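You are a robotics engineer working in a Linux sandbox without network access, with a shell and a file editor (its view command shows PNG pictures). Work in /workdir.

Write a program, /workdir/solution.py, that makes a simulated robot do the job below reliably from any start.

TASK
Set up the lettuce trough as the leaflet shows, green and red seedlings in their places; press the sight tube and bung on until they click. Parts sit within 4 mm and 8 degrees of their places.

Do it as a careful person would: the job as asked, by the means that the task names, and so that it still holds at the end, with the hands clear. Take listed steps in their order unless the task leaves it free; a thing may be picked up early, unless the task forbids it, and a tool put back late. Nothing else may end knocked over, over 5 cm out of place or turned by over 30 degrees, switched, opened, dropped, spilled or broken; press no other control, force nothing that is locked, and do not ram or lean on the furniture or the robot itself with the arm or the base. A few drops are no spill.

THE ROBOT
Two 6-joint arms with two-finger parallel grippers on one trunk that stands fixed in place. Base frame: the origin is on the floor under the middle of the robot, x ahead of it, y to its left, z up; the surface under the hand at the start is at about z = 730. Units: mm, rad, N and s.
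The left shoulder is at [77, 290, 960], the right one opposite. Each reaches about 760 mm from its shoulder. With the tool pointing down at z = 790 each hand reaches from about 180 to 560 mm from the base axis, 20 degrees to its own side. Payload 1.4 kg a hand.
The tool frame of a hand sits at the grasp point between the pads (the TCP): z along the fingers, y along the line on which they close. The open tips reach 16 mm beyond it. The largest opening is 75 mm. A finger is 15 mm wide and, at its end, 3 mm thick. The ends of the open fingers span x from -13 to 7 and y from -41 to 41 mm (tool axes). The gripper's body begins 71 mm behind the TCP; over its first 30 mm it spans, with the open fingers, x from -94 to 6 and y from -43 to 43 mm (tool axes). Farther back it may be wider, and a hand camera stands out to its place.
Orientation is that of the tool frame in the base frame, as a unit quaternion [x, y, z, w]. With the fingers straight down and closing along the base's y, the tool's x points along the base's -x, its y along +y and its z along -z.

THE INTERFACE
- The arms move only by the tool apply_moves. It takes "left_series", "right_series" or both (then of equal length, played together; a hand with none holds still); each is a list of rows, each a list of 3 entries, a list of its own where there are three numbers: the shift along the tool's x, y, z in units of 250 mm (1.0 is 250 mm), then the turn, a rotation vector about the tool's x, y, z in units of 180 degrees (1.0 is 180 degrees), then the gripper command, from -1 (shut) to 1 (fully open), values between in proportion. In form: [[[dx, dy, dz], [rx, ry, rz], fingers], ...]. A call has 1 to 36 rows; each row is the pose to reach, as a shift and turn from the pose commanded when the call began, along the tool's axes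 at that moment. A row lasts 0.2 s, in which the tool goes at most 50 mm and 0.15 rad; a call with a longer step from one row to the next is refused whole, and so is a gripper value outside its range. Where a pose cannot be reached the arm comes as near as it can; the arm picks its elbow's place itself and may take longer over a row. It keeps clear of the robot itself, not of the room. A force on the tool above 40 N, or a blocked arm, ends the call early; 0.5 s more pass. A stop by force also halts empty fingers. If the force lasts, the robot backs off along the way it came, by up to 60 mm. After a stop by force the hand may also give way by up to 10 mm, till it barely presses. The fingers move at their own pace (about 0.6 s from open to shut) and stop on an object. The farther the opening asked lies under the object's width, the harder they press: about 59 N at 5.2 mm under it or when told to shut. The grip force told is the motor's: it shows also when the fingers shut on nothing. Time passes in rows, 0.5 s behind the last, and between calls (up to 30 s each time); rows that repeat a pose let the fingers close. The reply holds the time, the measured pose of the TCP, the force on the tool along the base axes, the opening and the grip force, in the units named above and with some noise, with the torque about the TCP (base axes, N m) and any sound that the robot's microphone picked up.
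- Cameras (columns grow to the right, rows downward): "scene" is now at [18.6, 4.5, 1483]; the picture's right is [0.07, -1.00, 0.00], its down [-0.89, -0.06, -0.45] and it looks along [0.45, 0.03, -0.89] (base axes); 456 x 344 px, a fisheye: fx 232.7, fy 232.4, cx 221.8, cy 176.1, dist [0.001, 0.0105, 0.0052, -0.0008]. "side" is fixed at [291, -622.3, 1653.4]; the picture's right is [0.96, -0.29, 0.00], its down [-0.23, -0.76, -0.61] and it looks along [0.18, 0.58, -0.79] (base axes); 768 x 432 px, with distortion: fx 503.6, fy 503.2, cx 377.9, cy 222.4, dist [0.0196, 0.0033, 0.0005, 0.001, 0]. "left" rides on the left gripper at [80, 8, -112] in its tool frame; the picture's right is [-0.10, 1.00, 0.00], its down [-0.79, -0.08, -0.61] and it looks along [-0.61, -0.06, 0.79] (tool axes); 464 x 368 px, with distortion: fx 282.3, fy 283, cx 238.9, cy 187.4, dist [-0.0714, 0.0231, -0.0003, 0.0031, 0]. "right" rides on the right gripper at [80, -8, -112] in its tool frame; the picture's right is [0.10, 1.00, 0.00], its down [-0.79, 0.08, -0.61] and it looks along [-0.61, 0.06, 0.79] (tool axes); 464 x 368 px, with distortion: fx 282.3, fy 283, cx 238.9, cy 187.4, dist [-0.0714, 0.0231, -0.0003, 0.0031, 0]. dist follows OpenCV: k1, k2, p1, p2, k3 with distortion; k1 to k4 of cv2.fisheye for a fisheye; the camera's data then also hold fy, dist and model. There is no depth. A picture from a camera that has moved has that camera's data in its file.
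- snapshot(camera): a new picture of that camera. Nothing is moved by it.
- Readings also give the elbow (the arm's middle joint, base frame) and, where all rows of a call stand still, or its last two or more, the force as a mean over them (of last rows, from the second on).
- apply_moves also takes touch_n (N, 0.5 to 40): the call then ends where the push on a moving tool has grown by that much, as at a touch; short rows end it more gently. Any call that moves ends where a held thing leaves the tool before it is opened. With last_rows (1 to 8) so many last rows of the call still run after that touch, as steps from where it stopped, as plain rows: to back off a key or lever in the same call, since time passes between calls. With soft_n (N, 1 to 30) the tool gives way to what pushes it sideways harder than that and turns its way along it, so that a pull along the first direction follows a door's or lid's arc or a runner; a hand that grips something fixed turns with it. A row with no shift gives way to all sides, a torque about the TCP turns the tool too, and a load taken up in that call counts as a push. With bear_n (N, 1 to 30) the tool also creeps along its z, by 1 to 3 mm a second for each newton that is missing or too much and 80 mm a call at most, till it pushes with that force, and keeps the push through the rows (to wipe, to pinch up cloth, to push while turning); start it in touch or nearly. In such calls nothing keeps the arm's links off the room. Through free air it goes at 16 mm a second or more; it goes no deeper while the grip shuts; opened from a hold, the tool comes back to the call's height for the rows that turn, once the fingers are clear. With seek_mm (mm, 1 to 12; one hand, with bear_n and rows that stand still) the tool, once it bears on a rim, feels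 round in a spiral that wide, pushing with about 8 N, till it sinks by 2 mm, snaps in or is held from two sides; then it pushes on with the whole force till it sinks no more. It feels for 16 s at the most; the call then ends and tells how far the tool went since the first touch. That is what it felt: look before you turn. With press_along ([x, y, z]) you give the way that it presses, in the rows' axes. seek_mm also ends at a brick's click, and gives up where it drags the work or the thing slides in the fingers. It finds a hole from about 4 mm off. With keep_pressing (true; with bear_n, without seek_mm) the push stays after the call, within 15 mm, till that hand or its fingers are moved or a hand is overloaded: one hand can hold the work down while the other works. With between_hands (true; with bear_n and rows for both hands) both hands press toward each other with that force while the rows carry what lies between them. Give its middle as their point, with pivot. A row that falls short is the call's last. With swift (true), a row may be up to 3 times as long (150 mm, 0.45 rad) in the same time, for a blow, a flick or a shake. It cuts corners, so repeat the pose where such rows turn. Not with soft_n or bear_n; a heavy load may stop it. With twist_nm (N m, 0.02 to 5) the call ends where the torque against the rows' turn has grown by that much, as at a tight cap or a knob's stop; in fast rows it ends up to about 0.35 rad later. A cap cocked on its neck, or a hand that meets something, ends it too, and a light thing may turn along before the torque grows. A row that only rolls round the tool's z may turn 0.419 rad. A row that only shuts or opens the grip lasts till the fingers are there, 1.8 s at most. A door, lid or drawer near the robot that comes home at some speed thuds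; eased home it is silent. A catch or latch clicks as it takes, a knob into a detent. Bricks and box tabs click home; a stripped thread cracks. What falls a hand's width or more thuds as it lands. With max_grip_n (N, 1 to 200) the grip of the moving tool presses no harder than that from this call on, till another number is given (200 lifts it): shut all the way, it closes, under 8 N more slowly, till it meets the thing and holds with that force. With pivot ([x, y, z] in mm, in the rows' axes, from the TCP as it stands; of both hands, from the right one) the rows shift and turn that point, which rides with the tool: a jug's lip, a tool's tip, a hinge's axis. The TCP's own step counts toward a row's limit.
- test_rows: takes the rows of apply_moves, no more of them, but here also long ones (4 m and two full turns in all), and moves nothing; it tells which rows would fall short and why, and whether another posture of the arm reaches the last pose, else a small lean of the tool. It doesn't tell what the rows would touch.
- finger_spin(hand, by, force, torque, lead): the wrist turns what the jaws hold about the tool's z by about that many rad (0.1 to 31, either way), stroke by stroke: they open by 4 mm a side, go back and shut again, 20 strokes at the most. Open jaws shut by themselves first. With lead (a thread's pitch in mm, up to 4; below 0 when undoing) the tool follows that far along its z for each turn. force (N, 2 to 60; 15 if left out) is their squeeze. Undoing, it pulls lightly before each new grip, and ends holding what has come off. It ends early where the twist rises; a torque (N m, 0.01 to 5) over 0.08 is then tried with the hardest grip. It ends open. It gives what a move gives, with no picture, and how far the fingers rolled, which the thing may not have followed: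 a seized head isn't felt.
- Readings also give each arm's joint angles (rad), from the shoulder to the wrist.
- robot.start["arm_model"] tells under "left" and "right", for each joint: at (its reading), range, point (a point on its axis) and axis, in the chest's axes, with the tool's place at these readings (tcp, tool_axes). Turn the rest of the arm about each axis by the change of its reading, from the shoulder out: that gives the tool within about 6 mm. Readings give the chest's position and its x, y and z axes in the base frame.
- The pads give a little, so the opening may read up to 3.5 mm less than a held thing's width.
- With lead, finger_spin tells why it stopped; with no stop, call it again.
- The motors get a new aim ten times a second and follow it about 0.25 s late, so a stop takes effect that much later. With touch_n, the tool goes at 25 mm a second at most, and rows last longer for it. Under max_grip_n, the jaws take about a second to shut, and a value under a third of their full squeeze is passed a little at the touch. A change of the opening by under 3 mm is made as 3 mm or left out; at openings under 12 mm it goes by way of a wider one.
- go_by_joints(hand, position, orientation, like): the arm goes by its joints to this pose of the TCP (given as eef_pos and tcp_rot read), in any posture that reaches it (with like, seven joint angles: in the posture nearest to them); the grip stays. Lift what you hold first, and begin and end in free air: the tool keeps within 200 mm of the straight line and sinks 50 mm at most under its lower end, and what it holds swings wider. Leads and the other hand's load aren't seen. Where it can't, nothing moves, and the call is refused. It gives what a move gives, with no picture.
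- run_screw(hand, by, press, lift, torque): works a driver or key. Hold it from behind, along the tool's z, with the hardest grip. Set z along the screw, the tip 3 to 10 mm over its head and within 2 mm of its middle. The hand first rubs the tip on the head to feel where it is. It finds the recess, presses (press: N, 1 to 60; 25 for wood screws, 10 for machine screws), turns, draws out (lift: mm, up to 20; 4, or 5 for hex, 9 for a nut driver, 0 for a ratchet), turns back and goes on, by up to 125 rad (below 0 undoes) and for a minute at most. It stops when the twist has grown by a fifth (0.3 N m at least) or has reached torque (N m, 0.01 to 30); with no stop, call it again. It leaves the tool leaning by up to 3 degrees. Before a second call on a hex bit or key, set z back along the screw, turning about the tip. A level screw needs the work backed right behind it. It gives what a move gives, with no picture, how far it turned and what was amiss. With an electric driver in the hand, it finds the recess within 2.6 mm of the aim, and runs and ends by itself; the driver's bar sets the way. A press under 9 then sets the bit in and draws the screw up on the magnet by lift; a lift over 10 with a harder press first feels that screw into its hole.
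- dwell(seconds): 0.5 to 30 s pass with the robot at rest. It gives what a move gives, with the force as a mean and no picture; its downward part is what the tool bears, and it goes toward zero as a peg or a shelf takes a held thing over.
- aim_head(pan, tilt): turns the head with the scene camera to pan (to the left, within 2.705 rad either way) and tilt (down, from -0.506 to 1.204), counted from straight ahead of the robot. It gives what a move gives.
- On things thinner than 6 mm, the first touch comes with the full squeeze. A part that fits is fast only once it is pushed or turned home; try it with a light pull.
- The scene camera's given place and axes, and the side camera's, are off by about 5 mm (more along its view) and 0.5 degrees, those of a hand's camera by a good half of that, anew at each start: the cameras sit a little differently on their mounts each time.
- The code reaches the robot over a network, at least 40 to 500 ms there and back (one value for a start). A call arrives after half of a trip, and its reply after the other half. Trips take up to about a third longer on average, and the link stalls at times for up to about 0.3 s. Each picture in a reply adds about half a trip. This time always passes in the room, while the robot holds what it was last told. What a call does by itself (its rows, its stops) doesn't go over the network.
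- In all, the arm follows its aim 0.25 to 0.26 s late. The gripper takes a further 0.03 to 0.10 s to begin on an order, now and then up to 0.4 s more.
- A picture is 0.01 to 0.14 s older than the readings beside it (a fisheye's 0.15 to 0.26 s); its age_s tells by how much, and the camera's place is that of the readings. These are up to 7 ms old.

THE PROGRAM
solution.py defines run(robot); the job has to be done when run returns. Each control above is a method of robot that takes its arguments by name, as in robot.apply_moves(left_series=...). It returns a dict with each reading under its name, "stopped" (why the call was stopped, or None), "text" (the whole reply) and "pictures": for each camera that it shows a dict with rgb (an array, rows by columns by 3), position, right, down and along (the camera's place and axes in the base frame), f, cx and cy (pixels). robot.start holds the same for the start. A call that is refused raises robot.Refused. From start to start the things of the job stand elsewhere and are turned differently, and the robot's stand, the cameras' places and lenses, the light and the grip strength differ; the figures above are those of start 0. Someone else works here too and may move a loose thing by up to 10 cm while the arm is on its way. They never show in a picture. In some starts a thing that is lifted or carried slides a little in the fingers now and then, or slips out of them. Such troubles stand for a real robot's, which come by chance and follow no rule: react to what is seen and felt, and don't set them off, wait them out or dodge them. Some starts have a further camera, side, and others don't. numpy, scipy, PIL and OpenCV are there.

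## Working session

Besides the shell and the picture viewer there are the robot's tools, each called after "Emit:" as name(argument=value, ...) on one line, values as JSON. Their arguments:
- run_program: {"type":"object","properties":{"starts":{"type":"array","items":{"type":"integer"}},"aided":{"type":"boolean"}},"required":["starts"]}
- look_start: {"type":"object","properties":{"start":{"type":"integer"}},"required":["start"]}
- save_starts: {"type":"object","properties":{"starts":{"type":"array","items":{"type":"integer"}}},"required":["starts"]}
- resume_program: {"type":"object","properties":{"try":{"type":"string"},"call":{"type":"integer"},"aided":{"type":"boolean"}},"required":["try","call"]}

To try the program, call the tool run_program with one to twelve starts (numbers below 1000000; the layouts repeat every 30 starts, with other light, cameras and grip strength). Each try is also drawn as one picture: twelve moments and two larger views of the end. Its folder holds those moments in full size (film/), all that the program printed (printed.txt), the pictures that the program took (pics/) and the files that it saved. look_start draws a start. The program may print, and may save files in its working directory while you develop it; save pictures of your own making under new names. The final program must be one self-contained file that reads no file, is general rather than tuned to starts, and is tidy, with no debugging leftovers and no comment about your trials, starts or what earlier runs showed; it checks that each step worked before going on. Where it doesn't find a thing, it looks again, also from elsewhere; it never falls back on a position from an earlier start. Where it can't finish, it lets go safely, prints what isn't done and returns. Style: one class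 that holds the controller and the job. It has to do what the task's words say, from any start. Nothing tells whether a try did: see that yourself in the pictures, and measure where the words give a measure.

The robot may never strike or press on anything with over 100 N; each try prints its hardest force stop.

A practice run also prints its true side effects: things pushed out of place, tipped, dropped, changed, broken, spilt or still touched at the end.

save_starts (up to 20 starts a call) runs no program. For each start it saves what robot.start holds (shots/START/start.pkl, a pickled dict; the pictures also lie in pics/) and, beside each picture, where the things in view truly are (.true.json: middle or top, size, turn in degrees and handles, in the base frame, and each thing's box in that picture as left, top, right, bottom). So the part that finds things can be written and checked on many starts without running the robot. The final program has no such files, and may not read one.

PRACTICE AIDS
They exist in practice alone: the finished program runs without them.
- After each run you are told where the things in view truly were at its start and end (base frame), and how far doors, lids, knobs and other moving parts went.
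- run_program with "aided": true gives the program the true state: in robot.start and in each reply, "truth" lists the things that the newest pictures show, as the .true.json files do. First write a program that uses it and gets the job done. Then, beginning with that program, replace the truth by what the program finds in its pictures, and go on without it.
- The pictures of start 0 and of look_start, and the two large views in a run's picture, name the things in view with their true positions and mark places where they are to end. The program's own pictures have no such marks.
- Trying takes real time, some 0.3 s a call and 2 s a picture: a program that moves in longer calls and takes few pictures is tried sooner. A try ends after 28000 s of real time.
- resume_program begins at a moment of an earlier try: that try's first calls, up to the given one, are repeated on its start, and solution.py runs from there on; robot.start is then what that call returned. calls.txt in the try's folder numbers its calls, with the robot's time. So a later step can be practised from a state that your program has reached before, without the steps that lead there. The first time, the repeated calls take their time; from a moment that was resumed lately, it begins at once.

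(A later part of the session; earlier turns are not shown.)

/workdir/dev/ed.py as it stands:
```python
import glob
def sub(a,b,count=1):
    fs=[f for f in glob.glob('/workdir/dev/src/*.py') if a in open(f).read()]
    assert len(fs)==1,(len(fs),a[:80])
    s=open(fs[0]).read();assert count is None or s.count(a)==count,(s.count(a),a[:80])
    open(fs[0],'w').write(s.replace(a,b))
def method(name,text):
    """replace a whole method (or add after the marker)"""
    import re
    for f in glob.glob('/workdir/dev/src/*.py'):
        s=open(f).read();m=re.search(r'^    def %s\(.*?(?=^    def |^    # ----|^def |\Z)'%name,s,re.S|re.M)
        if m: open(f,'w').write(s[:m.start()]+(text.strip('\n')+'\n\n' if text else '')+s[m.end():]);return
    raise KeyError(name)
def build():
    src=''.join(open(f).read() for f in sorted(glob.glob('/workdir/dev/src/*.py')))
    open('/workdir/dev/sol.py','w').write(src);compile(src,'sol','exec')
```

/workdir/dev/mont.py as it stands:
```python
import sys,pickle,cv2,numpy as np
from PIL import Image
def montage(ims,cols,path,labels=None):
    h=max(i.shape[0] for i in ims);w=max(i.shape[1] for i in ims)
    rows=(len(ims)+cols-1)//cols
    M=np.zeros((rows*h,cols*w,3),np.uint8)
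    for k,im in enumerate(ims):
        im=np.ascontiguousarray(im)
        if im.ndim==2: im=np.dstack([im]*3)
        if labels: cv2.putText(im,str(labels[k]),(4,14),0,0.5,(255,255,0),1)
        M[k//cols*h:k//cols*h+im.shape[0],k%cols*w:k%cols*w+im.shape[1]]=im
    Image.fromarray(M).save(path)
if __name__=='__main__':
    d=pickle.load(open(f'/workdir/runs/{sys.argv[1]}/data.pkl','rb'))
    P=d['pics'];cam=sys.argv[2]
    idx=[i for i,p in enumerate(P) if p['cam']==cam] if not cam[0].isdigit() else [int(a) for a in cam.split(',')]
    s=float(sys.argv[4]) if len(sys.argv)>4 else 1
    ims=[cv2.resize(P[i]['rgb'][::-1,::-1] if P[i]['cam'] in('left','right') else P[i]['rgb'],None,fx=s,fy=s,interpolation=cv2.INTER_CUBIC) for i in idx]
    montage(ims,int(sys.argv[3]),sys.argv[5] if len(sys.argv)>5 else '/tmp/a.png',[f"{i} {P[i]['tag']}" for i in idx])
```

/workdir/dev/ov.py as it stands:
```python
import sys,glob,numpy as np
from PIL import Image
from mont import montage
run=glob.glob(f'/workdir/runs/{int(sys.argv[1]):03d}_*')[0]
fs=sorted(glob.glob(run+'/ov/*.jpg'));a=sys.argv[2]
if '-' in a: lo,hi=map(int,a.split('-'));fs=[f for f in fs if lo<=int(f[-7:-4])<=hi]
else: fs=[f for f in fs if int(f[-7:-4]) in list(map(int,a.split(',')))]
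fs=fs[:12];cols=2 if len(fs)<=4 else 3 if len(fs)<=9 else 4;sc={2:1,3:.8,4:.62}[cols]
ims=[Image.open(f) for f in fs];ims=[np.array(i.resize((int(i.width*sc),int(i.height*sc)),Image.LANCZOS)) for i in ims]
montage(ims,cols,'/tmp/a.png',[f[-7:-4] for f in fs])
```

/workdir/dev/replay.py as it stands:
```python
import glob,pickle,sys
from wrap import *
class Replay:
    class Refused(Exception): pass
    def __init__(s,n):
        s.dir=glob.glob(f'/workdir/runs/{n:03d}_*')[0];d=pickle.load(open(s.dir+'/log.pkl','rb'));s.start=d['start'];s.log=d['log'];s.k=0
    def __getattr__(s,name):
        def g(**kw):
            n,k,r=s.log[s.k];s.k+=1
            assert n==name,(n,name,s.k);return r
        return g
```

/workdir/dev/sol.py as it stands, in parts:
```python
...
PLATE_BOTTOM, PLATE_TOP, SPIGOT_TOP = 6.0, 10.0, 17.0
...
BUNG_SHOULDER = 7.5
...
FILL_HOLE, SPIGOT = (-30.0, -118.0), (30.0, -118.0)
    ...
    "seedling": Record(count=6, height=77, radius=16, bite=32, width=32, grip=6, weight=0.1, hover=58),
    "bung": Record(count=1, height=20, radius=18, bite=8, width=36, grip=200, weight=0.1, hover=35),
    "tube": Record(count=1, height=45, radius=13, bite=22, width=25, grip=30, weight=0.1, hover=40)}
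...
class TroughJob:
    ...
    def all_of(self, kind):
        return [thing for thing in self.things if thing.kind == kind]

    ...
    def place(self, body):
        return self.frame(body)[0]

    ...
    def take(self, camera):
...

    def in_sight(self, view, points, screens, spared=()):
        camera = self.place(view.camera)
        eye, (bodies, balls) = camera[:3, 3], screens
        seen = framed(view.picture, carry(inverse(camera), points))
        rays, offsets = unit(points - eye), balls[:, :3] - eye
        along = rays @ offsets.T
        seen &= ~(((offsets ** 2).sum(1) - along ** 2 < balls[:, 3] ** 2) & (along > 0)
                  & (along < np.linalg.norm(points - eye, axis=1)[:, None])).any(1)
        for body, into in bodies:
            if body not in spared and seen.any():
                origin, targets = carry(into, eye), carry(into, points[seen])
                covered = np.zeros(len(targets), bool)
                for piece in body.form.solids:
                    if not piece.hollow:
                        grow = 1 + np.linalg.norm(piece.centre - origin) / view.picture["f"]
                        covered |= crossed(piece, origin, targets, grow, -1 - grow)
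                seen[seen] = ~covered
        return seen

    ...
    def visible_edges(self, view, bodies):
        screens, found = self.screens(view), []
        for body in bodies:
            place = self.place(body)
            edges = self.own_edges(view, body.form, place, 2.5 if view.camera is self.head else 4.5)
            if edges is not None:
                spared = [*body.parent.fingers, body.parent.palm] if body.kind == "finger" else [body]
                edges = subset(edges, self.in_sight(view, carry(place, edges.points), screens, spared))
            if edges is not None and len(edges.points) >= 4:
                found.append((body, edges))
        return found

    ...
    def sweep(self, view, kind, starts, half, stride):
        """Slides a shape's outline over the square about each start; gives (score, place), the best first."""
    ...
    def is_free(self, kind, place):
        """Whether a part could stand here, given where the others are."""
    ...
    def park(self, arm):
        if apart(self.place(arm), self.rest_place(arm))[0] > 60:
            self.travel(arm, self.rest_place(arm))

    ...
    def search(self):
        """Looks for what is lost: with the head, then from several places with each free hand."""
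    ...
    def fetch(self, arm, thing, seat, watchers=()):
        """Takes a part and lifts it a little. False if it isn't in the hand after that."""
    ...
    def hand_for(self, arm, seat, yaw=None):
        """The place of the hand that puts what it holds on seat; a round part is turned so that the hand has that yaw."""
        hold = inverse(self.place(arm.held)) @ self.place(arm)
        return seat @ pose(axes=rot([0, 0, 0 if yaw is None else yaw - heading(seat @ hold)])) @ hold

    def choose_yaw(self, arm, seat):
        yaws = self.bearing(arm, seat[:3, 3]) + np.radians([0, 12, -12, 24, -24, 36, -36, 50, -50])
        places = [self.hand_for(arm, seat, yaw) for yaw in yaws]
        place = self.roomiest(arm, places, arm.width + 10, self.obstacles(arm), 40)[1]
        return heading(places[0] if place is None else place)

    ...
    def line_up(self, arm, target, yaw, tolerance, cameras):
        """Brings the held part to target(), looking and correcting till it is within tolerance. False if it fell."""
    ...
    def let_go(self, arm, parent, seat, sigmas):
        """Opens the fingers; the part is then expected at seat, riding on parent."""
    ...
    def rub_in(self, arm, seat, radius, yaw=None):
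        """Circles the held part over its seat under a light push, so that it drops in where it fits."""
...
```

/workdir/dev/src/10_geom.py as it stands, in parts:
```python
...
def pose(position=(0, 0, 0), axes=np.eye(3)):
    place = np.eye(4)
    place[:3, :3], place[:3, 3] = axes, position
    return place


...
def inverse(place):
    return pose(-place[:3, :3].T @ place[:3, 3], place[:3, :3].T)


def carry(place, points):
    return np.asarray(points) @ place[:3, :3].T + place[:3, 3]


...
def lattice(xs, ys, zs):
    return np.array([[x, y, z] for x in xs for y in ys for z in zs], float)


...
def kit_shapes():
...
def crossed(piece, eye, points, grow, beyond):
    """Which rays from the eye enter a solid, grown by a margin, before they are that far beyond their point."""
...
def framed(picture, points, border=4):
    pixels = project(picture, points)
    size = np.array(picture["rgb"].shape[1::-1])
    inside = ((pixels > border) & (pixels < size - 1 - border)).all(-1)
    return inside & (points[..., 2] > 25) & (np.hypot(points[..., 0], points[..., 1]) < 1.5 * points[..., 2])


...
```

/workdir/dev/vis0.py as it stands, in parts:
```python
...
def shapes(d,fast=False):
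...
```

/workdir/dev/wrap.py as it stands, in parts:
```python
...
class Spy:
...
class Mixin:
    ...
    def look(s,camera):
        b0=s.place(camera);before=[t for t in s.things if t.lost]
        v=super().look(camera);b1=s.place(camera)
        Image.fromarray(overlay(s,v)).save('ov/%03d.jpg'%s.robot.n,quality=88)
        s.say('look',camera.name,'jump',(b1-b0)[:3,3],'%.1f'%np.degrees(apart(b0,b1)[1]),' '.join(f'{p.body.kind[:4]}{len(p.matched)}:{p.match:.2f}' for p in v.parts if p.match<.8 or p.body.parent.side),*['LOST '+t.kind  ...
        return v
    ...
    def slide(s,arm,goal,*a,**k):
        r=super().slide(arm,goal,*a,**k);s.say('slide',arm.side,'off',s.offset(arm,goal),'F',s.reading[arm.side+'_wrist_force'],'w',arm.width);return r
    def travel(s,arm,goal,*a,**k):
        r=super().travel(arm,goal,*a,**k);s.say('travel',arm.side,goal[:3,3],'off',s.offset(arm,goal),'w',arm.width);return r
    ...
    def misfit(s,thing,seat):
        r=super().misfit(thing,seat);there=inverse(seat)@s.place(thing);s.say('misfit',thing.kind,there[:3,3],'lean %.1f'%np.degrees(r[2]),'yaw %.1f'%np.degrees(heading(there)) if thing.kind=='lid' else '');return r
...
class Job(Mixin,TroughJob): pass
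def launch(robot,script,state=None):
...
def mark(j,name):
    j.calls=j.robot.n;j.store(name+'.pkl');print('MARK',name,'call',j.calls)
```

Emit:
resume_program(try="015_start8", call=88, aided=true)

```text
start 8: the program ran to its end; ended at 177 s after 23 calls; force stops 0; side effects: none; picture: runs/016_start8/film.png
truly, at the start (base frame, mm): lettuce trough middle [488.0, 30.0, 773.0], turned -90.0 degrees; level float middle [645.0, -205.0, 783.0], turned -90.0 degrees; trough lid middle [662.0, 30.0, 755.0], turned -90.0 degrees; net cup middle [465.0, 265.0, 761.0], turned -90.0 degrees; green lettuce seedling middle [465.0, -280.0, 777.0], turned -90.0 degrees; net cup middle [465.0, 340.0, 761.0], turned -90.0 degrees; red lettuce seedling middle [465.0, -205.0, 777.0], turned -40.0 degrees; net cup middle [465.0, 415.0, 761.0], turned -90.0 degrees; green lettuce seedling middle [545.0, -280.0, 777.0], turned 10.0 degrees; net cup middle [545.0, 265.0, 761.0], turned -90.0 degrees; red lettuce seedling middle [465.0, -355.0, 777.0], turned 60.0 degrees; net cup middle [545.0, 340.0, 761.0], turned -90.0 degrees; green lettuce seedling middle [545.0, -355.0, 777.0], turned 110.0 degrees; net cup middle [545.0, 415.0, 761.0], turned -90.0 degrees; red lettuce seedling middle [545.0, -205.0, 777.0], turned 160.0 degrees; sight tube middle [645.0, -280.0, 762.0], turned -90.0 degrees
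truly, at the end (base frame, mm): lettuce trough middle [488.0, 30.0, 773.0], turned -90.0 degrees; level float middle [519.0, -88.0, 787.0], turned -75.0 degrees; trough lid middle [488.0, 31.0, 816.0], turned -90.0 degrees; net cup middle [530.0, 139.0, 798.0], turned -55.0 degrees; green lettuce seedling middle [465.0, -280.0, 777.0], turned -90.0 degrees; net cup middle [447.0, 259.0, 761.0], turned -90.0 degrees; red lettuce seedling middle [465.0, -205.0, 777.0], turned -40.0 degrees; net cup middle [465.0, 415.0, 761.0], turned -90.0 degrees; green lettuce seedling middle [545.0, -280.0, 777.0], turned 10.0 degrees; net cup middle [545.0, 265.0, 761.0], turned -90.0 degrees; red lettuce seedling middle [465.0, -355.0, 777.0], turned 60.0 degrees; net cup middle [545.0, 340.0, 761.0], turned -90.0 degrees; green lettuce seedling middle [545.0, -355.0, 777.0], turned 110.0 degrees; net cup middle [545.0, 415.0, 761.0], turned -90.0 degrees; red lettuce seedling middle [545.0, -205.0, 777.0], turned 160.0 degrees; sight tube middle [645.0, -280.0, 762.0], turned -90.0 degrees
8  | lid true [ 0.  1. 77.] tilt 0 err [-0.3 -1.  -0.1] lean 0.1
#92 t135 look right jump [0.4 0.5 1.2] 0.1 trou73:0.74 cup12:0.75 cup7:0.29 fing64:0.73 fing67:0.97  | lid true [ 0.  1. 77.] tilt 0 err [-0.5 -0.5  0.2] lean 0.1
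#92 t135 misfit lid [-0.5  0.5 -0.8] lean 0.1 yaw -0.2
#93 t141 travel right [ 260.  -450.   980.1] off [-1.1  1.5 -3.2] w 74.9
MARK lid call 93
#93 t141 PLAN cup [477.3 263.8 740.7] yaw -55 tilt 20 room 18 real 8
#94 t147 travel left [477.6 263.4 819.9] off [-1.  -2.7 -4.2] w 74.9
#95 t147 look left jump [ 0.8 -0.1  2. ] 0.3 mat45:0.47 fing66:0.80 fing63:0.89  | cup true [-23. 235.  22.] tilt 0 err [-0.   0.3  1.2] lean 0.0
#96 t151 settle left off [-0.3 -1.8 -1.3] ang 0.4 lag [[-7, -22, -13, -17, -15, -12], [6, 22, 12, 14, 11, 11]]
#97 t151 look left jump [-0.4 -0.4 -0. ] 0.2 mat34:0.24 fing66:0.77 fing63:0.79  | cup true [-23. 235.  22.] tilt 0 err [-0.2  0.2  1.2] lean 0.0
#98 t154 fingers (0, 10) w 46.7 f 8.8
#99 t156 slide left off [-1.1 -1.9 -1.3] F [-0.5, 0.6, -0.6] w 46.7
#100 t156 look left jump [-0.1 -0.7  0.3] 0.1 mat70:0.49 cup59:0.73  | cup true [-27. 234.  41.] tilt 0 err [ 0.  -0.3  0.7] lean 1.2
#101 t161 travel left [543.1 136.4 879.8] off [-1.2  0.1 -1.2] w 46.7
#102 t161 look left jump [0.  0.1 1.1] 0.3 cup58:0.74  | cup true [ 43. 110. 117.] tilt 1 err [-0.1 -0.4  1. ] lean 0.4
#102 t161 misfit cup [-0.2  1.4 19.3] lean 0.3 
#103 t164 settle left off [1.  0.1 1.1] ang 0.3 lag [[-7, -22, -13, -20, -12, -12], [6, 20, 18, 14, 11, 11]]
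#104 t164 look left jump [-0.2 -1.   0.4] 0.1 cup57:0.63  | cup true [ 44. 107. 100.] tilt 1 err [ 0.3 -0.4 -0. ] lean 0.4
#104 t164 misfit cup [ 1.1 -1.8  1.3] lean 0.4 
#105 t167 slide left off [-0.5 -0.6  0.8] F [-0.6, -0.1, -0.7] w 46.7
#106 t167 look left jump [ 0.3 -0.4  0.7] 0.0 cup32:0.81  | cup true [ 43. 108.  69.] tilt 1 err [-0.1 -0.7 -0.2] lean 0.2
#107 t169 fingers (60.7, 10) w 60.8 f 0.1
#108 t171 slide left off [ 0.4 -0.6 -2.7] F [2.3, -0.7, 0.1] w 60.8
#109 t171 look left jump [ 0.2 -0.1 -0.2] 0.1   | cup true [ 42. 109.  59.] tilt 0 err [-0. -1.  1.] lean 0.5
DROP True
#109 t171 misfit cup [-1.  -0.2 -0.6] lean 0.4 
MARK cup0 call 109
#109 t171 PLAN cup [477.6 338.2 741.1] yaw 41 tilt 20 room 15 real 42
#110 t177 travel left [478.  338.5 820.3] off [-1.9  1.5 -2.1] w 73.7
#111 t177 look left jump [ 0.  -0.   0.4] 0.6 fing66:0.86 fing63:0.65 cup63:0.16 LOST cup 
DROP False
#111 t177 misfit cup [-66.6 279.2 -37.6] lean 0.1 
MARK cup1 call 111
real 48 sim 177 calls 111
```

```bash
cd /workdir; cut -c1-260 runs/016_start8/printed.txt; cd dev; python3 ov.py 16 90-200
```

```text
#89 t133 fingers (75.0, 200) w 74.9 f 0.1
#90 t135 slide left off [-0.1  0.6 -3.4] F [-0.3, 0.0, -0.7] w 74.9
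#91 t135 look left jump [0.4 0.3 0.3] 0.1 fing66:0.97 fing63:0.98  | lid true [ 0.  1. 77.] tilt 0 err [-0.3 -1.  -0.1] lean 0.1
#92 t135 look right jump [0.4 0.5 1.2] 0.1 trou73:0.74 cup12:0.75 cup7:0.29 fing64:0.73 fing67:0.97  | lid true [ 0.  1. 77.] tilt 0 err [-0.5 -0.5  0.2] lean 0.1
#92 t135 misfit lid [-0.5  0.5 -0.8] lean 0.1 yaw -0.2
#93 t141 travel right [ 260.  -450.   980.1] off [-1.1  1.5 -3.2] w 74.9
MARK lid call 93
#93 t141 PLAN cup [477.3 263.8 740.7] yaw -55 tilt 20 room 18 real 8
#94 t147 travel left [477.6 263.4 819.9] off [-1.  -2.7 -4.2] w 74.9
#95 t147 look left jump [ 0.8 -0.1  2. ] 0.3 mat45:0.47 fing66:0.80 fing63:0.89  | cup true [-23. 235.  22.] tilt 0 err [-0.   0.3  1.2] lean 0.0
#96 t151 settle left off [-0.3 -1.8 -1.3] ang 0.4 lag [[-7, -22, -13, -17, -15, -12], [6, 22, 12, 14, 11, 11]]
#97 t151 look left jump [-0.4 -0.4 -0. ] 0.2 mat34:0.24 fing66:0.77 fing63:0.79  | cup true [-23. 235.  22.] tilt 0 err [-0.2  0.2  1.2] lean 0.0
#98 t154 fingers (0, 10) w 46.7 f 8.8
#99 t156 slide left off [-1.1 -1.9 -1.3] F [-0.5, 0.6, -0.6] w 46.7
#100 t156 look left jump [-0.1 -0.7  0.3] 0.1 mat70:0.49 cup59:0.73  | cup true [-27. 234.  41.] tilt 0 err [ 0.  -0.3  0.7] lean 1.2
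#101 t161 travel left [543.1 136.4 879.8] off [-1.2  0.1 -1.2] w 46.7
#102 t161 look left jump [0.  0.1 1.1] 0.3 cup58:0.74  | cup true [ 43. 110. 117.] tilt 1 err [-0.1 -0.4  1. ] lean 0.4
#102 t161 misfit cup [-0.2  1.4 19.3] lean 0.3 
#103 t164 settle left off [1.  0.1 1.1] ang 0.3 lag [[-7, -22, -13, -20, -12, -12], [6, 20, 18, 14, 11, 11]]
#104 t164 look left jump [-0.2 -1.   0.4] 0.1 cup57:0.63  | cup true [ 44. 107. 100.] tilt 1 err [ 0.3 -0.4 -0. ] lean 0.4
#104 t164 misfit cup [ 1.1 -1.8  1.3] lean 0.4 
#105 t167 slide left off [-0.5 -0.6  0.8] F [-0.6, -0.1, -0.7] w 46.7
#106 t167 look left jump [ 0.3 -0.4  0.7] 0.0 cup32:0.81  | cup true [ 43. 108.  69.] tilt 1 err [-0.1 -0.7 -0.2] lean 0.2
#107 t169 fingers (60.7, 10) w 60.8 f 0.1
#108 t171 slide left off [ 0.4 -0.6 -2.7] F [2.3, -0.7, 0.1] w 60.8
#109 t171 look left jump [ 0.2 -0.1 -0.2] 0.1   | cup true [ 42. 109.  59.] tilt 0 err [-0. -1.  1.] lean 0.5
DROP True
#109 t171 misfit cup [-1.  -0.2 -0.6] lean 0.4 
MARK cup0 call 109
#109 t171 PLAN cup [477.6 338.2 741.1] yaw 41 tilt 20 room 15 real 42
#110 t177 travel left [478.  338.5 820.3] off [-1.9  1.5 -2.1] w 73.7
#111 t177 look left jump [ 0.  -0.   0.4] 0.6 fing66:0.86 fing63:0.65 cup63:0.16 LOST cup 
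DROP False
#111 t177 misfit cup [-66.6 279.2 -37.6] lean 0.1 
MARK cup1 call 111
real 48 sim 177 calls 111
```

View /tmp/a.png

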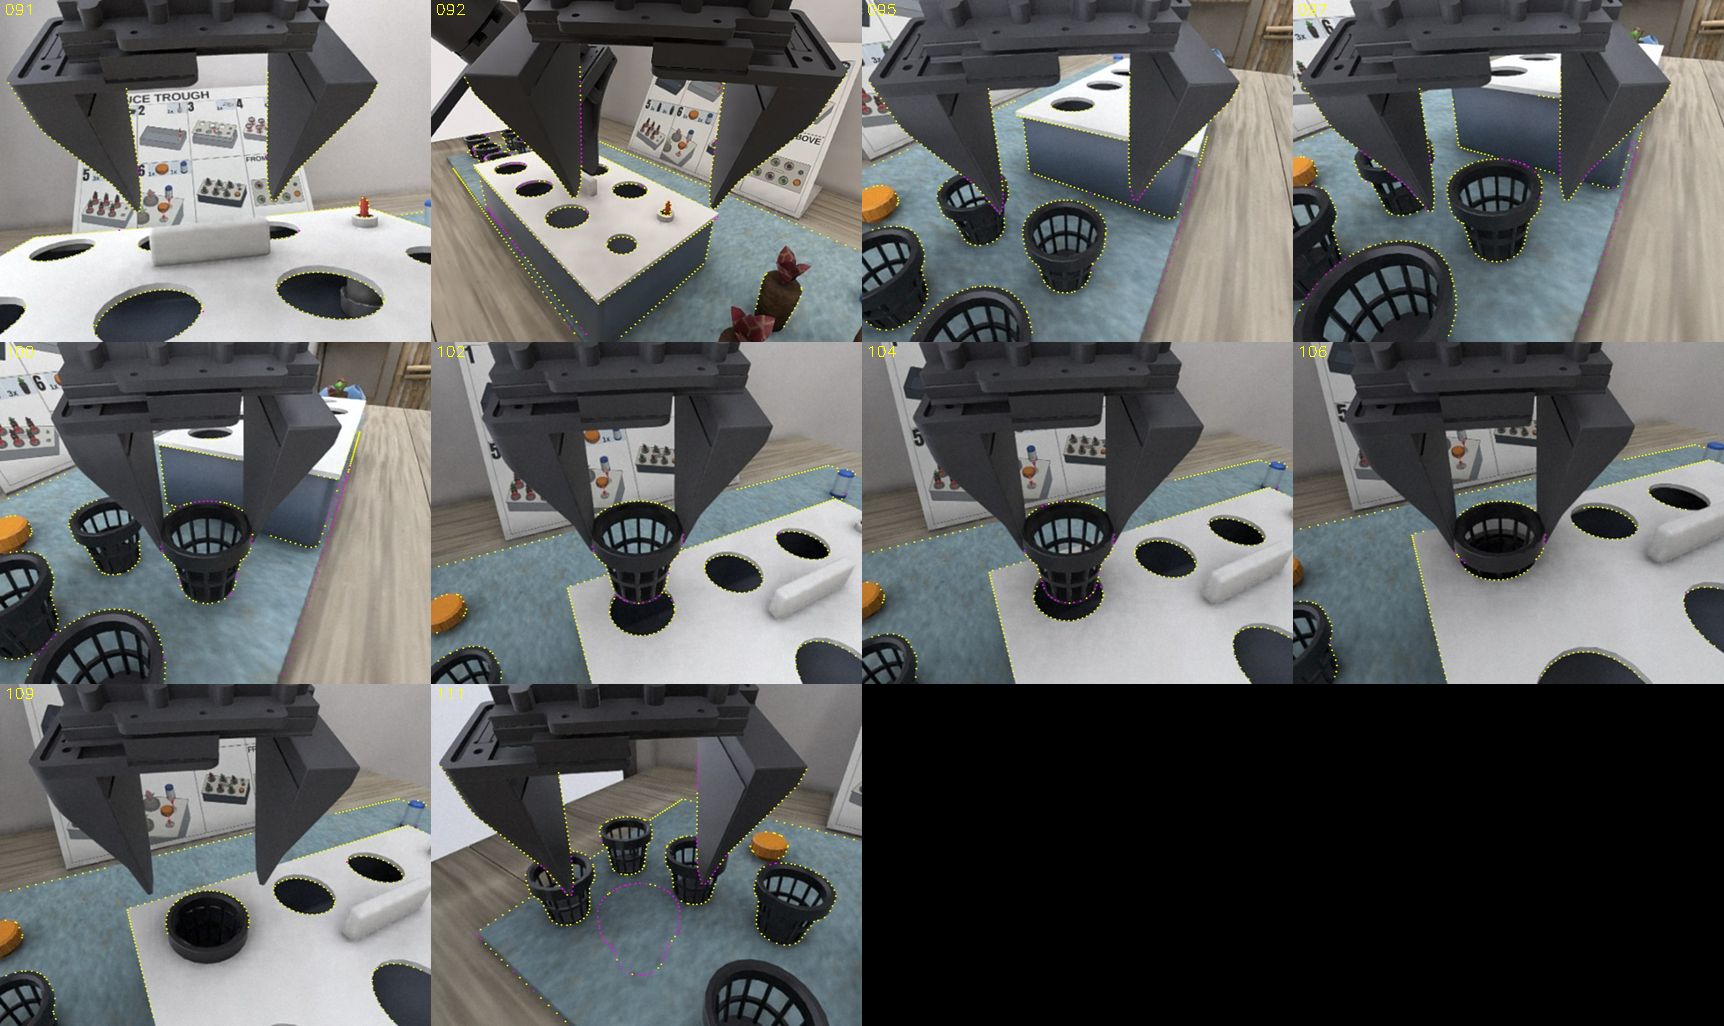

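```bash
cd /workdir/dev; python3 ov.py 16 109,111; cat > t_x.py <<'E'
from replay import *
def load(state):
    j=Job.__new__(Job);vars(j).update(pickle.load(open(state,'rb')));j.shapes=kit_shapes()
    for t in j.things: t.form=j.shapes[t.kind]
    return j
j=load('/workdir/runs/016_start8/cup1.pkl');R=Replay(16);R.k=len(R.log)-1;j.robot=Spy(R,[])
v=j.take(j.left.camera)
cells = lattice(range(320, 780, 40), range(-560, 580, 40), [j.place(j.table)[2, 3]])
cells = cells[framed(v.picture, carry(inverse(j.place(v.camera)), cells + [0, 0, 20]), -10)]
for s,p in j.sweep(v,'cup',map(pose,cells),21,2)[:8]: print(round(s,2),p[:3,3],j.is_free('cup',p))
print(cells[:,:2].T)
E
python3 t_x.py
```

```text
0.76 [559.  413.  740.8] False
0.67 [479.  413.  740.8] False
0.66 [559.  337.  740.8] False
0.63 [559.  263.  740.8] False
0.6 [559.  339.  740.8] False
0.57 [559.  261.  740.8] False
0.45 [601.  341.  740.8] False
0.42 [459.  257.  740.8] True
[[400. 400. 400. 400. 440. 440. 440. 440. 440. 440. 440. 480. 480. 480. 480. 480. 480. 480. 480. 480. 520. 520. 520. 520. 520. 520. 520. 520. 520. 560. 560. 560. 560. 560. 560. 560. 560. 560. 600.
  600. 600. 600. 600. 600. 600. 600. 600. 640. 640. 640. 640. 640. 640. 640. 640. 640. 680. 680. 680. 680. 680. 680. 680. 680. 680. 720. 720. 720. 720. 720. 720. 720. 720. 720. 760. 760. 760. 760.
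  760. 760. 760. 760. 760.]
 [360. 400. 440. 480. 320. 360. 400. 440. 480. 520. 560. 240. 280. 320. 360. 400. 440. 480. 520. 560. 240. 280. 320. 360. 400. 440. 480. 520. 560. 240. 280. 320. 360. 400. 440. 480. 520. 560. 240.
  280. 320. 360. 400. 440. 480. 520. 560. 240. 280. 320. 360. 400. 440. 480. 520. 560. 240. 280. 320. 360. 400. 440. 480. 520. 560. 240. 280. 320. 360. 400. 440. 480. 520. 560. 240. 280. 320. 360.
  400. 440. 480. 520. 560.]]
```

View /tmp/a.png

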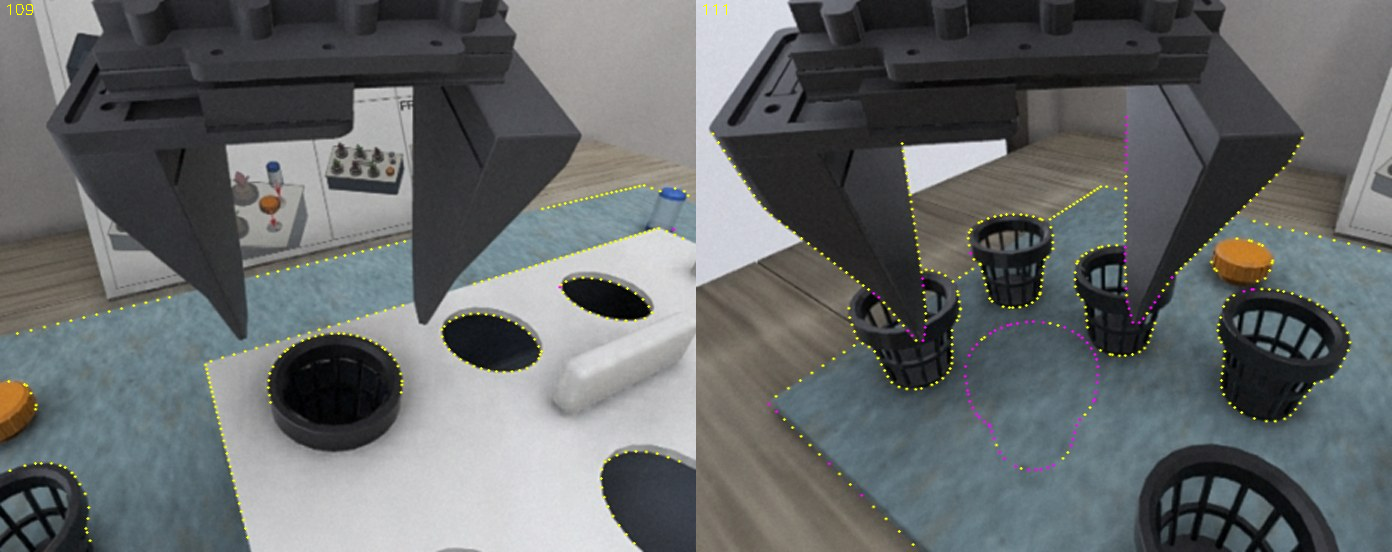

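```bash
cd /workdir/dev; python3 - <<'E'
from ed import *
sub("radius=18, bite=8,","radius=18, bite=10,")
sub("""    def in_sight(self, view, points, screens, spared=()):""","""    def in_sight(self, view, points, screens, spared=(), support=None):""")
sub("""                        covered |= crossed(piece, origin, targets, grow, -1 - grow)""","""                        covered |= crossed(piece, origin, targets, grow * (body is not support), -1 - grow)""")
sub("self.in_sight(view, carry(place, edges.points), screens, spared))","self.in_sight(view, carry(place, edges.points), screens, spared, body.parent))")
build()
E
cat > /workdir/solution.py <<'E'
import sys
sys.path.insert(0,'/workdir/dev')
from wrap import *
def script(j):
    j.search()
    for arm,kind,spot,entry in ((j.left,'bung',[*FILL_HOLE,PLATE_TOP-BUNG_SHOULDER],BUNG_SHOULDER),(j.right,'tube',[*SPIGOT,PLATE_TOP],21)):
        thing=j.all_of(kind)[0]
        def seat(h=0.): return j.place(j.lid)@pose(np.add(spot,[0,0,h]))
        if not j.fetch(arm,thing,seat(2)): return
        yaw=j.choose_yaw(arm,seat(2))
        j.travel(arm,j.hand_for(arm,seat(entry+25),yaw))
        j.line_up(arm,lambda:seat(entry+5),yaw,1.0,[arm.camera]);mark(j,kind+'over')
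        j.slide(arm,j.hand_for(arm,seat(2),yaw),4,np.zeros(3));j.look(arm.camera);j.misfit(thing,seat())
        j.rub_in(arm,seat(),2.5,yaw);j.look(arm.camera);j.misfit(thing,seat());mark(j,kind+'in')
        if kind=='bung':
            j.let_go(arm,j.lid,j.place(thing),[1,1,1.5,.03,.03,0]);j.misfit(thing,seat());j.park(arm);mark(j,'bungfree')
def run(robot): launch(robot,script,'/workdir/runs/016_start8/cup1.pkl')
E
```

```text
(no output)
```

Emit:
resume_program(try="016_start8", call=111, aided=true)

```text
start 8: the program ran to its end; ended at 285 s after 52 calls; force stops 0; side effects: trough sight is still touched; picture: runs/017_start8/film.png
truly, at the start (base frame, mm): lettuce trough middle [488.0, 30.0, 773.0], turned -90.0 degrees; level float middle [645.0, -205.0, 783.0], turned -90.0 degrees; trough lid middle [662.0, 30.0, 755.0], turned -90.0 degrees; net cup middle [465.0, 265.0, 761.0], turned -90.0 degrees; green lettuce seedling middle [465.0, -280.0, 777.0], turned -90.0 degrees; net cup middle [465.0, 340.0, 761.0], turned -90.0 degrees; red lettuce seedling middle [465.0, -205.0, 777.0], turned -40.0 degrees; net cup middle [465.0, 415.0, 761.0], turned -90.0 degrees; green lettuce seedling middle [545.0, -280.0, 777.0], turned 10.0 degrees; net cup middle [545.0, 265.0, 761.0], turned -90.0 degrees; red lettuce seedling middle [465.0, -355.0, 777.0], turned 60.0 degrees; net cup middle [545.0, 340.0, 761.0], turned -90.0 degrees; green lettuce seedling middle [545.0, -355.0, 777.0], turned 110.0 degrees; net cup middle [545.0, 415.0, 761.0], turned -90.0 degrees; red lettuce seedling middle [545.0, -205.0, 777.0], turned 160.0 degrees; sight tube middle [645.0, -280.0, 762.0], turned -90.0 degrees
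truly, at the end (base frame, mm): lettuce trough middle [488.0, 30.0, 773.0], turned -90.0 degrees; level float middle [519.0, -88.0, 787.0], turned -75.0 degrees; trough lid middle [487.0, 31.0, 816.0], turned -90.0 degrees; net cup middle [530.0, 138.0, 798.0], turned -55.0 degrees; green lettuce seedling middle [465.0, -280.0, 777.0], turned -90.0 degrees; net cup middle [447.0, 259.0, 761.0], turned -90.0 degrees; red lettuce seedling middle [465.0, -205.0, 777.0], turned -40.0 degrees; net cup middle [465.0, 415.0, 761.0], turned -90.0 degrees; green lettuce seedling middle [545.0, -280.0, 777.0], turned 10.0 degrees; net cup middle [545.0, 265.0, 761.0], turned -90.0 degrees; red lettuce seedling middle [465.0, -355.0, 777.0], turned 60.0 degrees; net cup middle [545.0, 340.0, 761.0], turned -90.0 degrees; green lettuce seedling middle [545.0, -355.0, 777.0], turned 110.0 degrees; net cup middle [545.0, 415.0, 761.0], turned -90.0 degrees; red lettuce seedling middle [545.0, -205.0, 777.0], turned 160.0 degrees; sight tube middle [520.0, -87.0, 841.0], turned -68.0 degrees
-0.4, -0.5] w 23.2
#147 t253 look right jump [ 0.4 -0.1 -0.3] 0.1 tube29:0.90  | tube true [ 156. -309.   36.] tilt 1 err [-0.4 -1.8 -0.4] lean 0.3
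#148 t258 travel right [528.4 -89.1 897.8] off [-1.2 -1.6 -6.3] w 23.2
#149 t258 look right jump [ 1.7  1.3 -0.6] 0.3 tube29:0.93  | tube true [  30. -118.  134.] tilt 1 err [-11.7  -2.8  -0.7] lean 0.6
#149 t258 misfit tube [-10.9  -3.4  13.7] lean 0.6 
#150 t261 settle right off [-1.9  0.3 -2.8] ang 0.5 lag [[-9, -19, -13, -22, -14, -13], [8, 23, 18, 13, 12, 11]]
#151 t261 look right jump [ 1.4 -0.1 -0.2] 0.1 trou13:0.54 mat64:0.64 tube29:0.93  | tube true [  40. -117.  118.] tilt 1 err [-0.7  0.6 -1. ] lean 0.2
#151 t261 misfit tube [10.1  1.2 -2.5] lean 0.2 
#152 t264 settle right off [-0.6 -0.8 -0.5] ang 0.3 lag [[-9, -19, -13, -17, -14, -13], [9, 25, 13, 13, 12, 14]]
#153 t264 look right jump [-0.3 -0.4  1. ] 0.2 seed4:0.75 tube29:0.90 trou15:0.67  | tube true [  30. -119.  120.] tilt 1 err [ 5.7  1.3 -0.3] lean 0.3
#153 t264 misfit tube [ 6.7 -0.1  0.1] lean 0.2 
#154 t268 settle right off [ 0.2  0.5 -0.8] ang 0.3 lag [[-9, -19, -13, -14, -14, -13], [9, 26, 10, 13, 13, 15]]
#155 t268 look right jump [-0.3 -0.2  0.4] 0.1 tube29:0.90 trou19:0.74  | tube true [  23. -118.  120.] tilt 1 err [-6.9 -2.5 -1.1] lean 0.2
#155 t268 misfit tube [-13.   -2.9  -0.6] lean 0.2 
#156 t271 settle right off [ 0.7  0.3 -1. ] ang 0.1 lag [[-9, -19, -13, -12, -14, -13], [9, 25, 9, 13, 13, 15]]
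#157 t271 look right jump [ 1.   0.4 -0.3] 0.2 tube29:0.90  | tube true [  37. -115.  120.] tilt 1 err [-12.2  -2.1  -1.4] lean 0.4
#157 t271 misfit tube [-4.2  0.5 -0.8] lean 0.4 
#158 t274 settle right off [ 0.1 -0.  -0.1] ang 0.2 lag [[-9, -19, -13, -12, -12, -14], [9, 24, 10, 13, 13, 15]]
#159 t274 look right jump [0.4 0.5 0.2] 0.1 trou11:0.64 tube29:0.93  | tube true [  42. -115.  121.] tilt 1 err [-0.9  0.3 -1.2] lean 0.3
#159 t274 misfit tube [12.   2.9  0.3] lean 0.3 
MARK tubeover call 159
#160 t277 slide right off [ 2.3 -0.1  4.9] F [0.6, 0.0, 1.2] w 23.2
#161 t277 look right jump [-0.3 -0.4  0.8] 0.1 seed7:0.71 tube29:0.86 trou19:0.47  | tube true [  32. -117.  102.] tilt 1 err [-0.4  0.2 -1.2] lean 0.6
#161 t277 misfit tube [2.7 0.8 7.4] lean 0.6 
#161 t277 misfit tube [2.7 0.8 7.4] lean 0.6 
#163 t284 look right jump [0.7 0.1 0.4] 0.2 tube29:0.86 trou20:0.70  | tube true [  32. -117.  102.] tilt 1 err [ 7.2  1.6 -1.2] lean 0.6
#163 t284 misfit tube [10.3  2.1  7.4] lean 0.6 
MARK tubein call 163
real 137 sim 284 calls 163
```

```bash
cd /workdir; cut -c1-200 runs/017_start8/printed.txt | head -60; cd dev; python3 ov.py 17 122-200
```

```text
#112 t182 travel left [260.  450.  980.8] off [-2.4 -1.3 -1. ] w 73.7
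#113 t182 look scene jump [ 0.6 -0.6  0. ] 0.1 tube7:0.57 
#113 t182 adopt cup [467.  261.  740.5] True
#113 t182 PLAN bung [656.5 297.1 741.5] yaw -0 tilt 29 room 17 real 5
#114 t190 travel left [654.5 297.1 802.6] off [-1.7  0.7 -1.1] w 60.8
#115 t190 look left jump [ 1.1 -0.4  0.2] 0.2  
#116 t193 settle left off [0.8 0.5 3.8] ang 0.2 lag [[-7, -27, -10, -21, -12, -12], [6, 23, 15, 13, 11, 12]]
#117 t193 look left jump [ 0.5 -0.3  0.8] 0.1  
#118 t196 settle left off [1.3 0.5 0.7] ang 0.3 lag [[-7, -27, -10, -19, -12, -12], [6, 23, 16, 13, 12, 12]]
#119 t196 look left jump [ 0.7 -0.5  0.5] 0.1  
#120 t198 fingers (0, 200) w 35.0 f 54.3
#121 t200 slide left off [-3.6 -0.  -8.9] F [1.3, 0.4, -1.5] w 35.0
#122 t200 look left jump [ 0.6 -0.1 -0.3] 0.1 bung30:1.00 
#123 t207 travel left [466.8 -88.2 863.9] off [-1.1  0.7 -2.4] w 35.0
#124 t207 look left jump [0.5 0.9 0.3] 0.3 seed14:0.79 bung30:1.00 
#124 t207 misfit bung [-0.1  2.8 17.4] lean 0.8 
#125 t210 settle left off [0.9 1.6 2.2] ang 0.4 lag [[-7, -27, -10, -21, -12, -12], [8, 22, 18, 13, 12, 12]]
#126 t210 look left jump [ 0.1 -0.4  0.3] 0.2 seed17:0.65 bung30:1.00 
#126 t210 misfit bung [ 2.1 -0.2  2.8] lean 0.6 
#127 t213 settle left off [ 0.6  0.4 -0.1] ang 0.1 lag [[-7, -27, -10, -21, -12, -13], [8, 21, 20, 13, 12, 12]]
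#128 t213 look left jump [-0.4 -0.6  0.3] 0.1 trou14:0.79 seed17:0.65 bung30:1.00 
#128 t213 misfit bung [ 0.2 -1.1  0.3] lean 0.3 
MARK bungover call 128
#129 t215 slide left off [-0.9 -0.4 -0.8] F [-1.4, 0.9, -0.7] w 35.0
#130 t215 look left jump [ 0.5 -0.6  0.6] 0.1 trou20:0.75 seed15:0.73 seed15:0.73 bung29:1.00 
#130 t215 misfit bung [-0.3 -0.3  1.8] lean 0.2 
#130 t215 misfit bung [-0.3 -0.3  1.8] lean 0.2 
#132 t222 look left jump [ 0.3 -0.9  0.9] 0.2 trou20:0.75 seed15:0.73 seed15:0.67 bung29:1.00 
#132 t222 misfit bung [-0.3 -0.3  1.8] lean 0.2 
MARK bungin call 132
#133 t224 fingers (49.0, 200) w 49.0 f 0.1
#134 t226 slide left off [-0.2  0.6 -4.6] F [1.4, -2.5, 0.3] w 49.0
#135 t226 look left jump [-0.6 -0.8 -0.5] 0.1 seed16:0.69 
#135 t226 misfit bung [-0.1 -0.1  1.8] lean 0.5 
#136 t234 travel left [260.  450.  980.3] off [-0.9 -2.  -4.2] w 66.1
MARK bungfree call 136
#136 t234 PLAN tube [ 654.  -284.5  740.3] yaw 1 tilt 26 room 23 real 69
#137 t240 travel right [ 652.8 -284.5  818.5] off [-2.7  1.  -0.7] w 49.0
#138 t240 look right jump [0.2 0.7 1.3] 0.0   | tube true [ 157. -310.   23.] tilt 0 err [ 0.2 -1.7 -0.5] lean 0.0
#139 t243 settle right off [-0.2  0.9  1.8] ang 0.2 lag [[-6, -19, -13, -14, -13, -12], [8, 26, 9, 13, 12, 12]]
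#140 t243 look right jump [0.5 0.7 1. ] 0.2   | tube true [ 157. -310.   23.] tilt 0 err [ 0.2 -1.7 -0.5] lean 0.0
#141 t246 settle right off [1.9 2.  3.5] ang 0.5 lag [[-7, -19, -13, -19, -13, -12], [8, 25, 15, 13, 15, 12]]
#142 t246 look right jump [0.1 0.3 0.2] 0.1   | tube true [ 157. -310.   23.] tilt 0 err [ 0.2 -1.7 -0.5] lean 0.0
#143 t249 settle right off [1.8 1.  2.1] ang 0.3 lag [[-9, -19, -13, -21, -13, -12], [8, 24, 21, 13, 12, 11]]
#144 t249 look right jump [ 0.  -0.1  0.2] 0.1   | tube true [ 157. -310.   23.] tilt 0 err [ 0.2 -1.7 -0.5] lean 0.0
#145 t251 fingers (0, 30) w 23.2 f 25.8
#146 t253 slide right off [-1.5  0.5 -6.4] F [-3.3, -0.4, -0.5] w 23.2
#147 t253 look right jump [ 0.4 -0.1 -0.3] 0.1 tube29:0.90  | tube true [ 156. -309.   36.] tilt 1 err [-0.4 -1.8 -0.4] lean 0.3
#148 t258 travel right [528.4 -89.1 897.8] off [-1.2 -1.6 -6.3] w 23.2
#149 t258 look right jump [ 1.7  1.3 -0.6] 0.3 tube29:0.93  | tube true [  30. -118.  134.] tilt 1 err [-11.7  -2.8  -0.7] lean 0.6
#149 t258 misfit tube [-10.9  -3.4  13.7] lean 0.6 
#150 t261 settle right off [-1.9  0.3 -2.8] ang 0.5 lag [[-9, -19, -13, -22, -14, -13], [8, 23, 18, 13, 12, 11]]
#151 t261 look right jump [ 1.4 -0.1 -0.2] 0.1 trou13:0.54 mat64:0.64 tube29:0.93  | tube true [  40. -117.  118.] tilt 1 err [-0.7  0.6 -1. ] lean 0.2
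#151 t261 misfit tube [10.1  1.2 -2.5] lean 0.2 
#152 t264 settle right off [-0.6 -0.8 -0.5] ang 0.3 lag [[-9, -19, -13, -17, -14, -13], [9, 25, 13, 13, 12, 14]]
#153 t264 look right jump [-0.3 -0.4  1. ] 0.2 seed4:0.75 tube29:0.90 trou15:0.67  | tube true [  30. -119.  120.] tilt 1 err [ 5.7  1.3 -0.3] lean 0.3
#153 t264 misfit tube [ 6.7 -0.1  0.1] lean 0.2 
#154 t268 settle right off [ 0.2  0.5 -0.8] ang 0.3 lag [[-9, -19, -13, -14, -14, -13], [9, 26, 10, 13, 13, 15]]
#155 t268 look right jump [-0.3 -0.2  0.4] 0.1 tube29:0.90 trou19:0.74  | tube true [  23. -118.  120.] tilt 1 err [-6.9 -2.5 -1.1] lean 0.2
#155 t268 misfit tube [-13.   -2.9  -0.6] lean 0.2 
```

View /tmp/a.png

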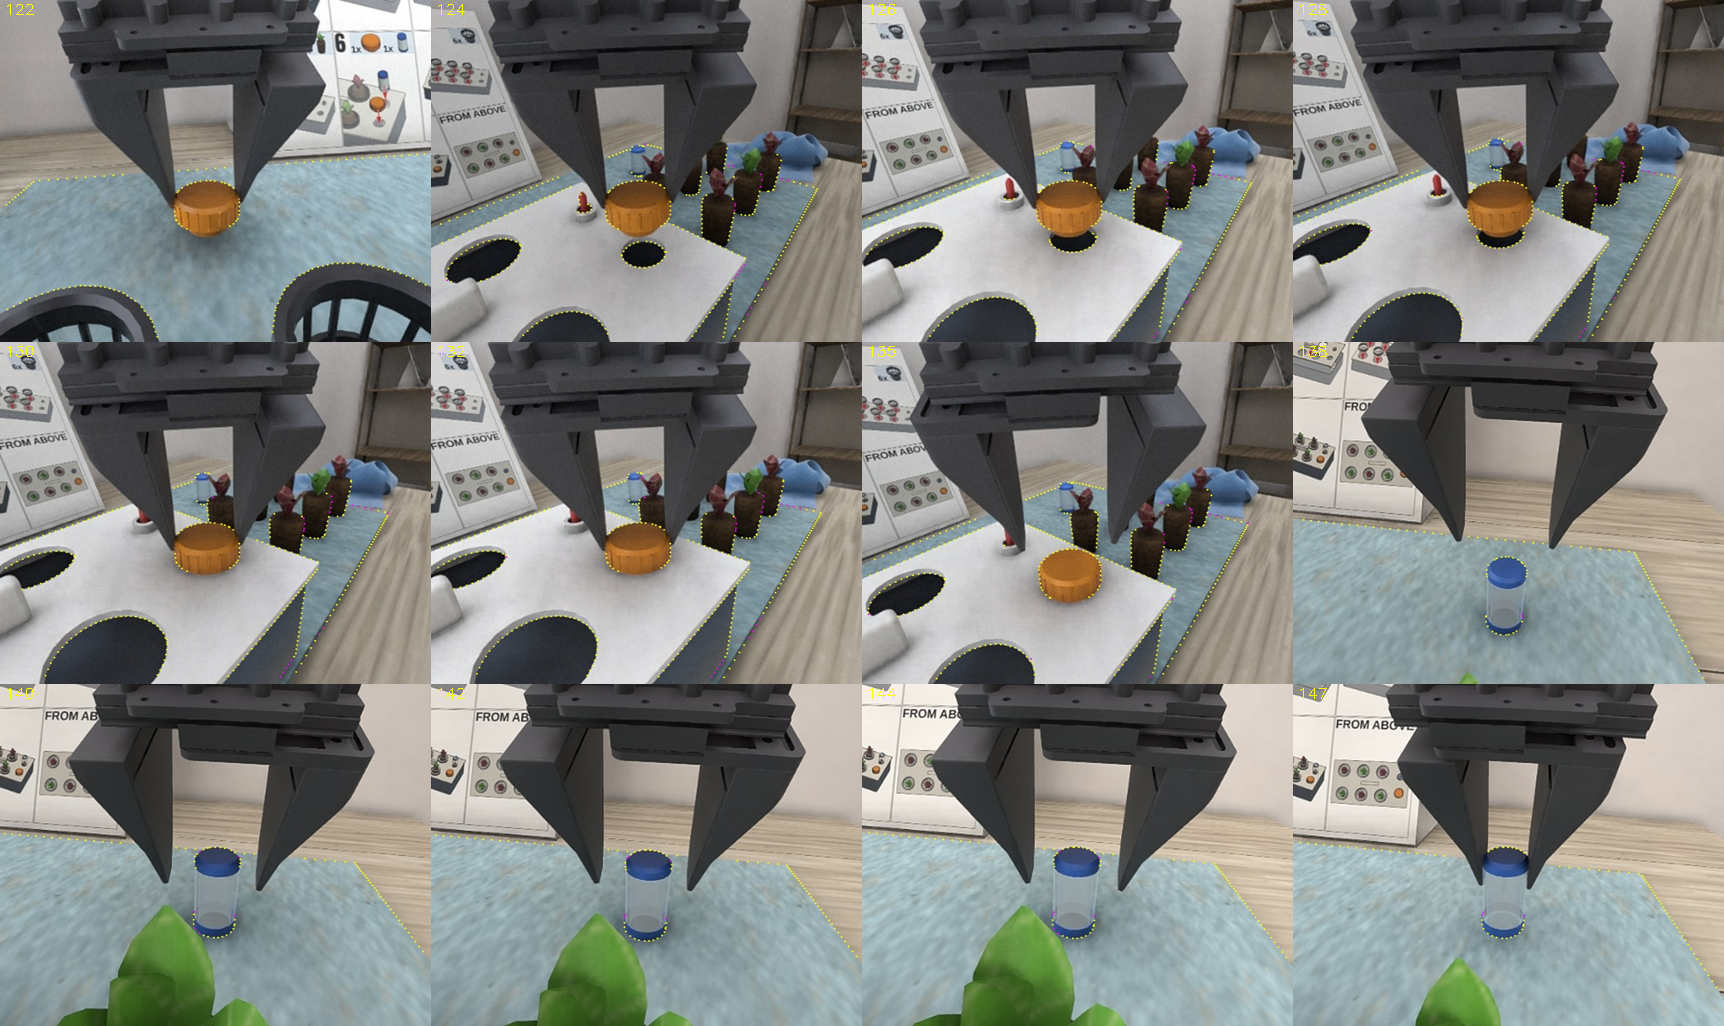

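```bash
cd /workdir/dev; python3 ov.py 17 149,151,161,163
```

```text
(no output)
```

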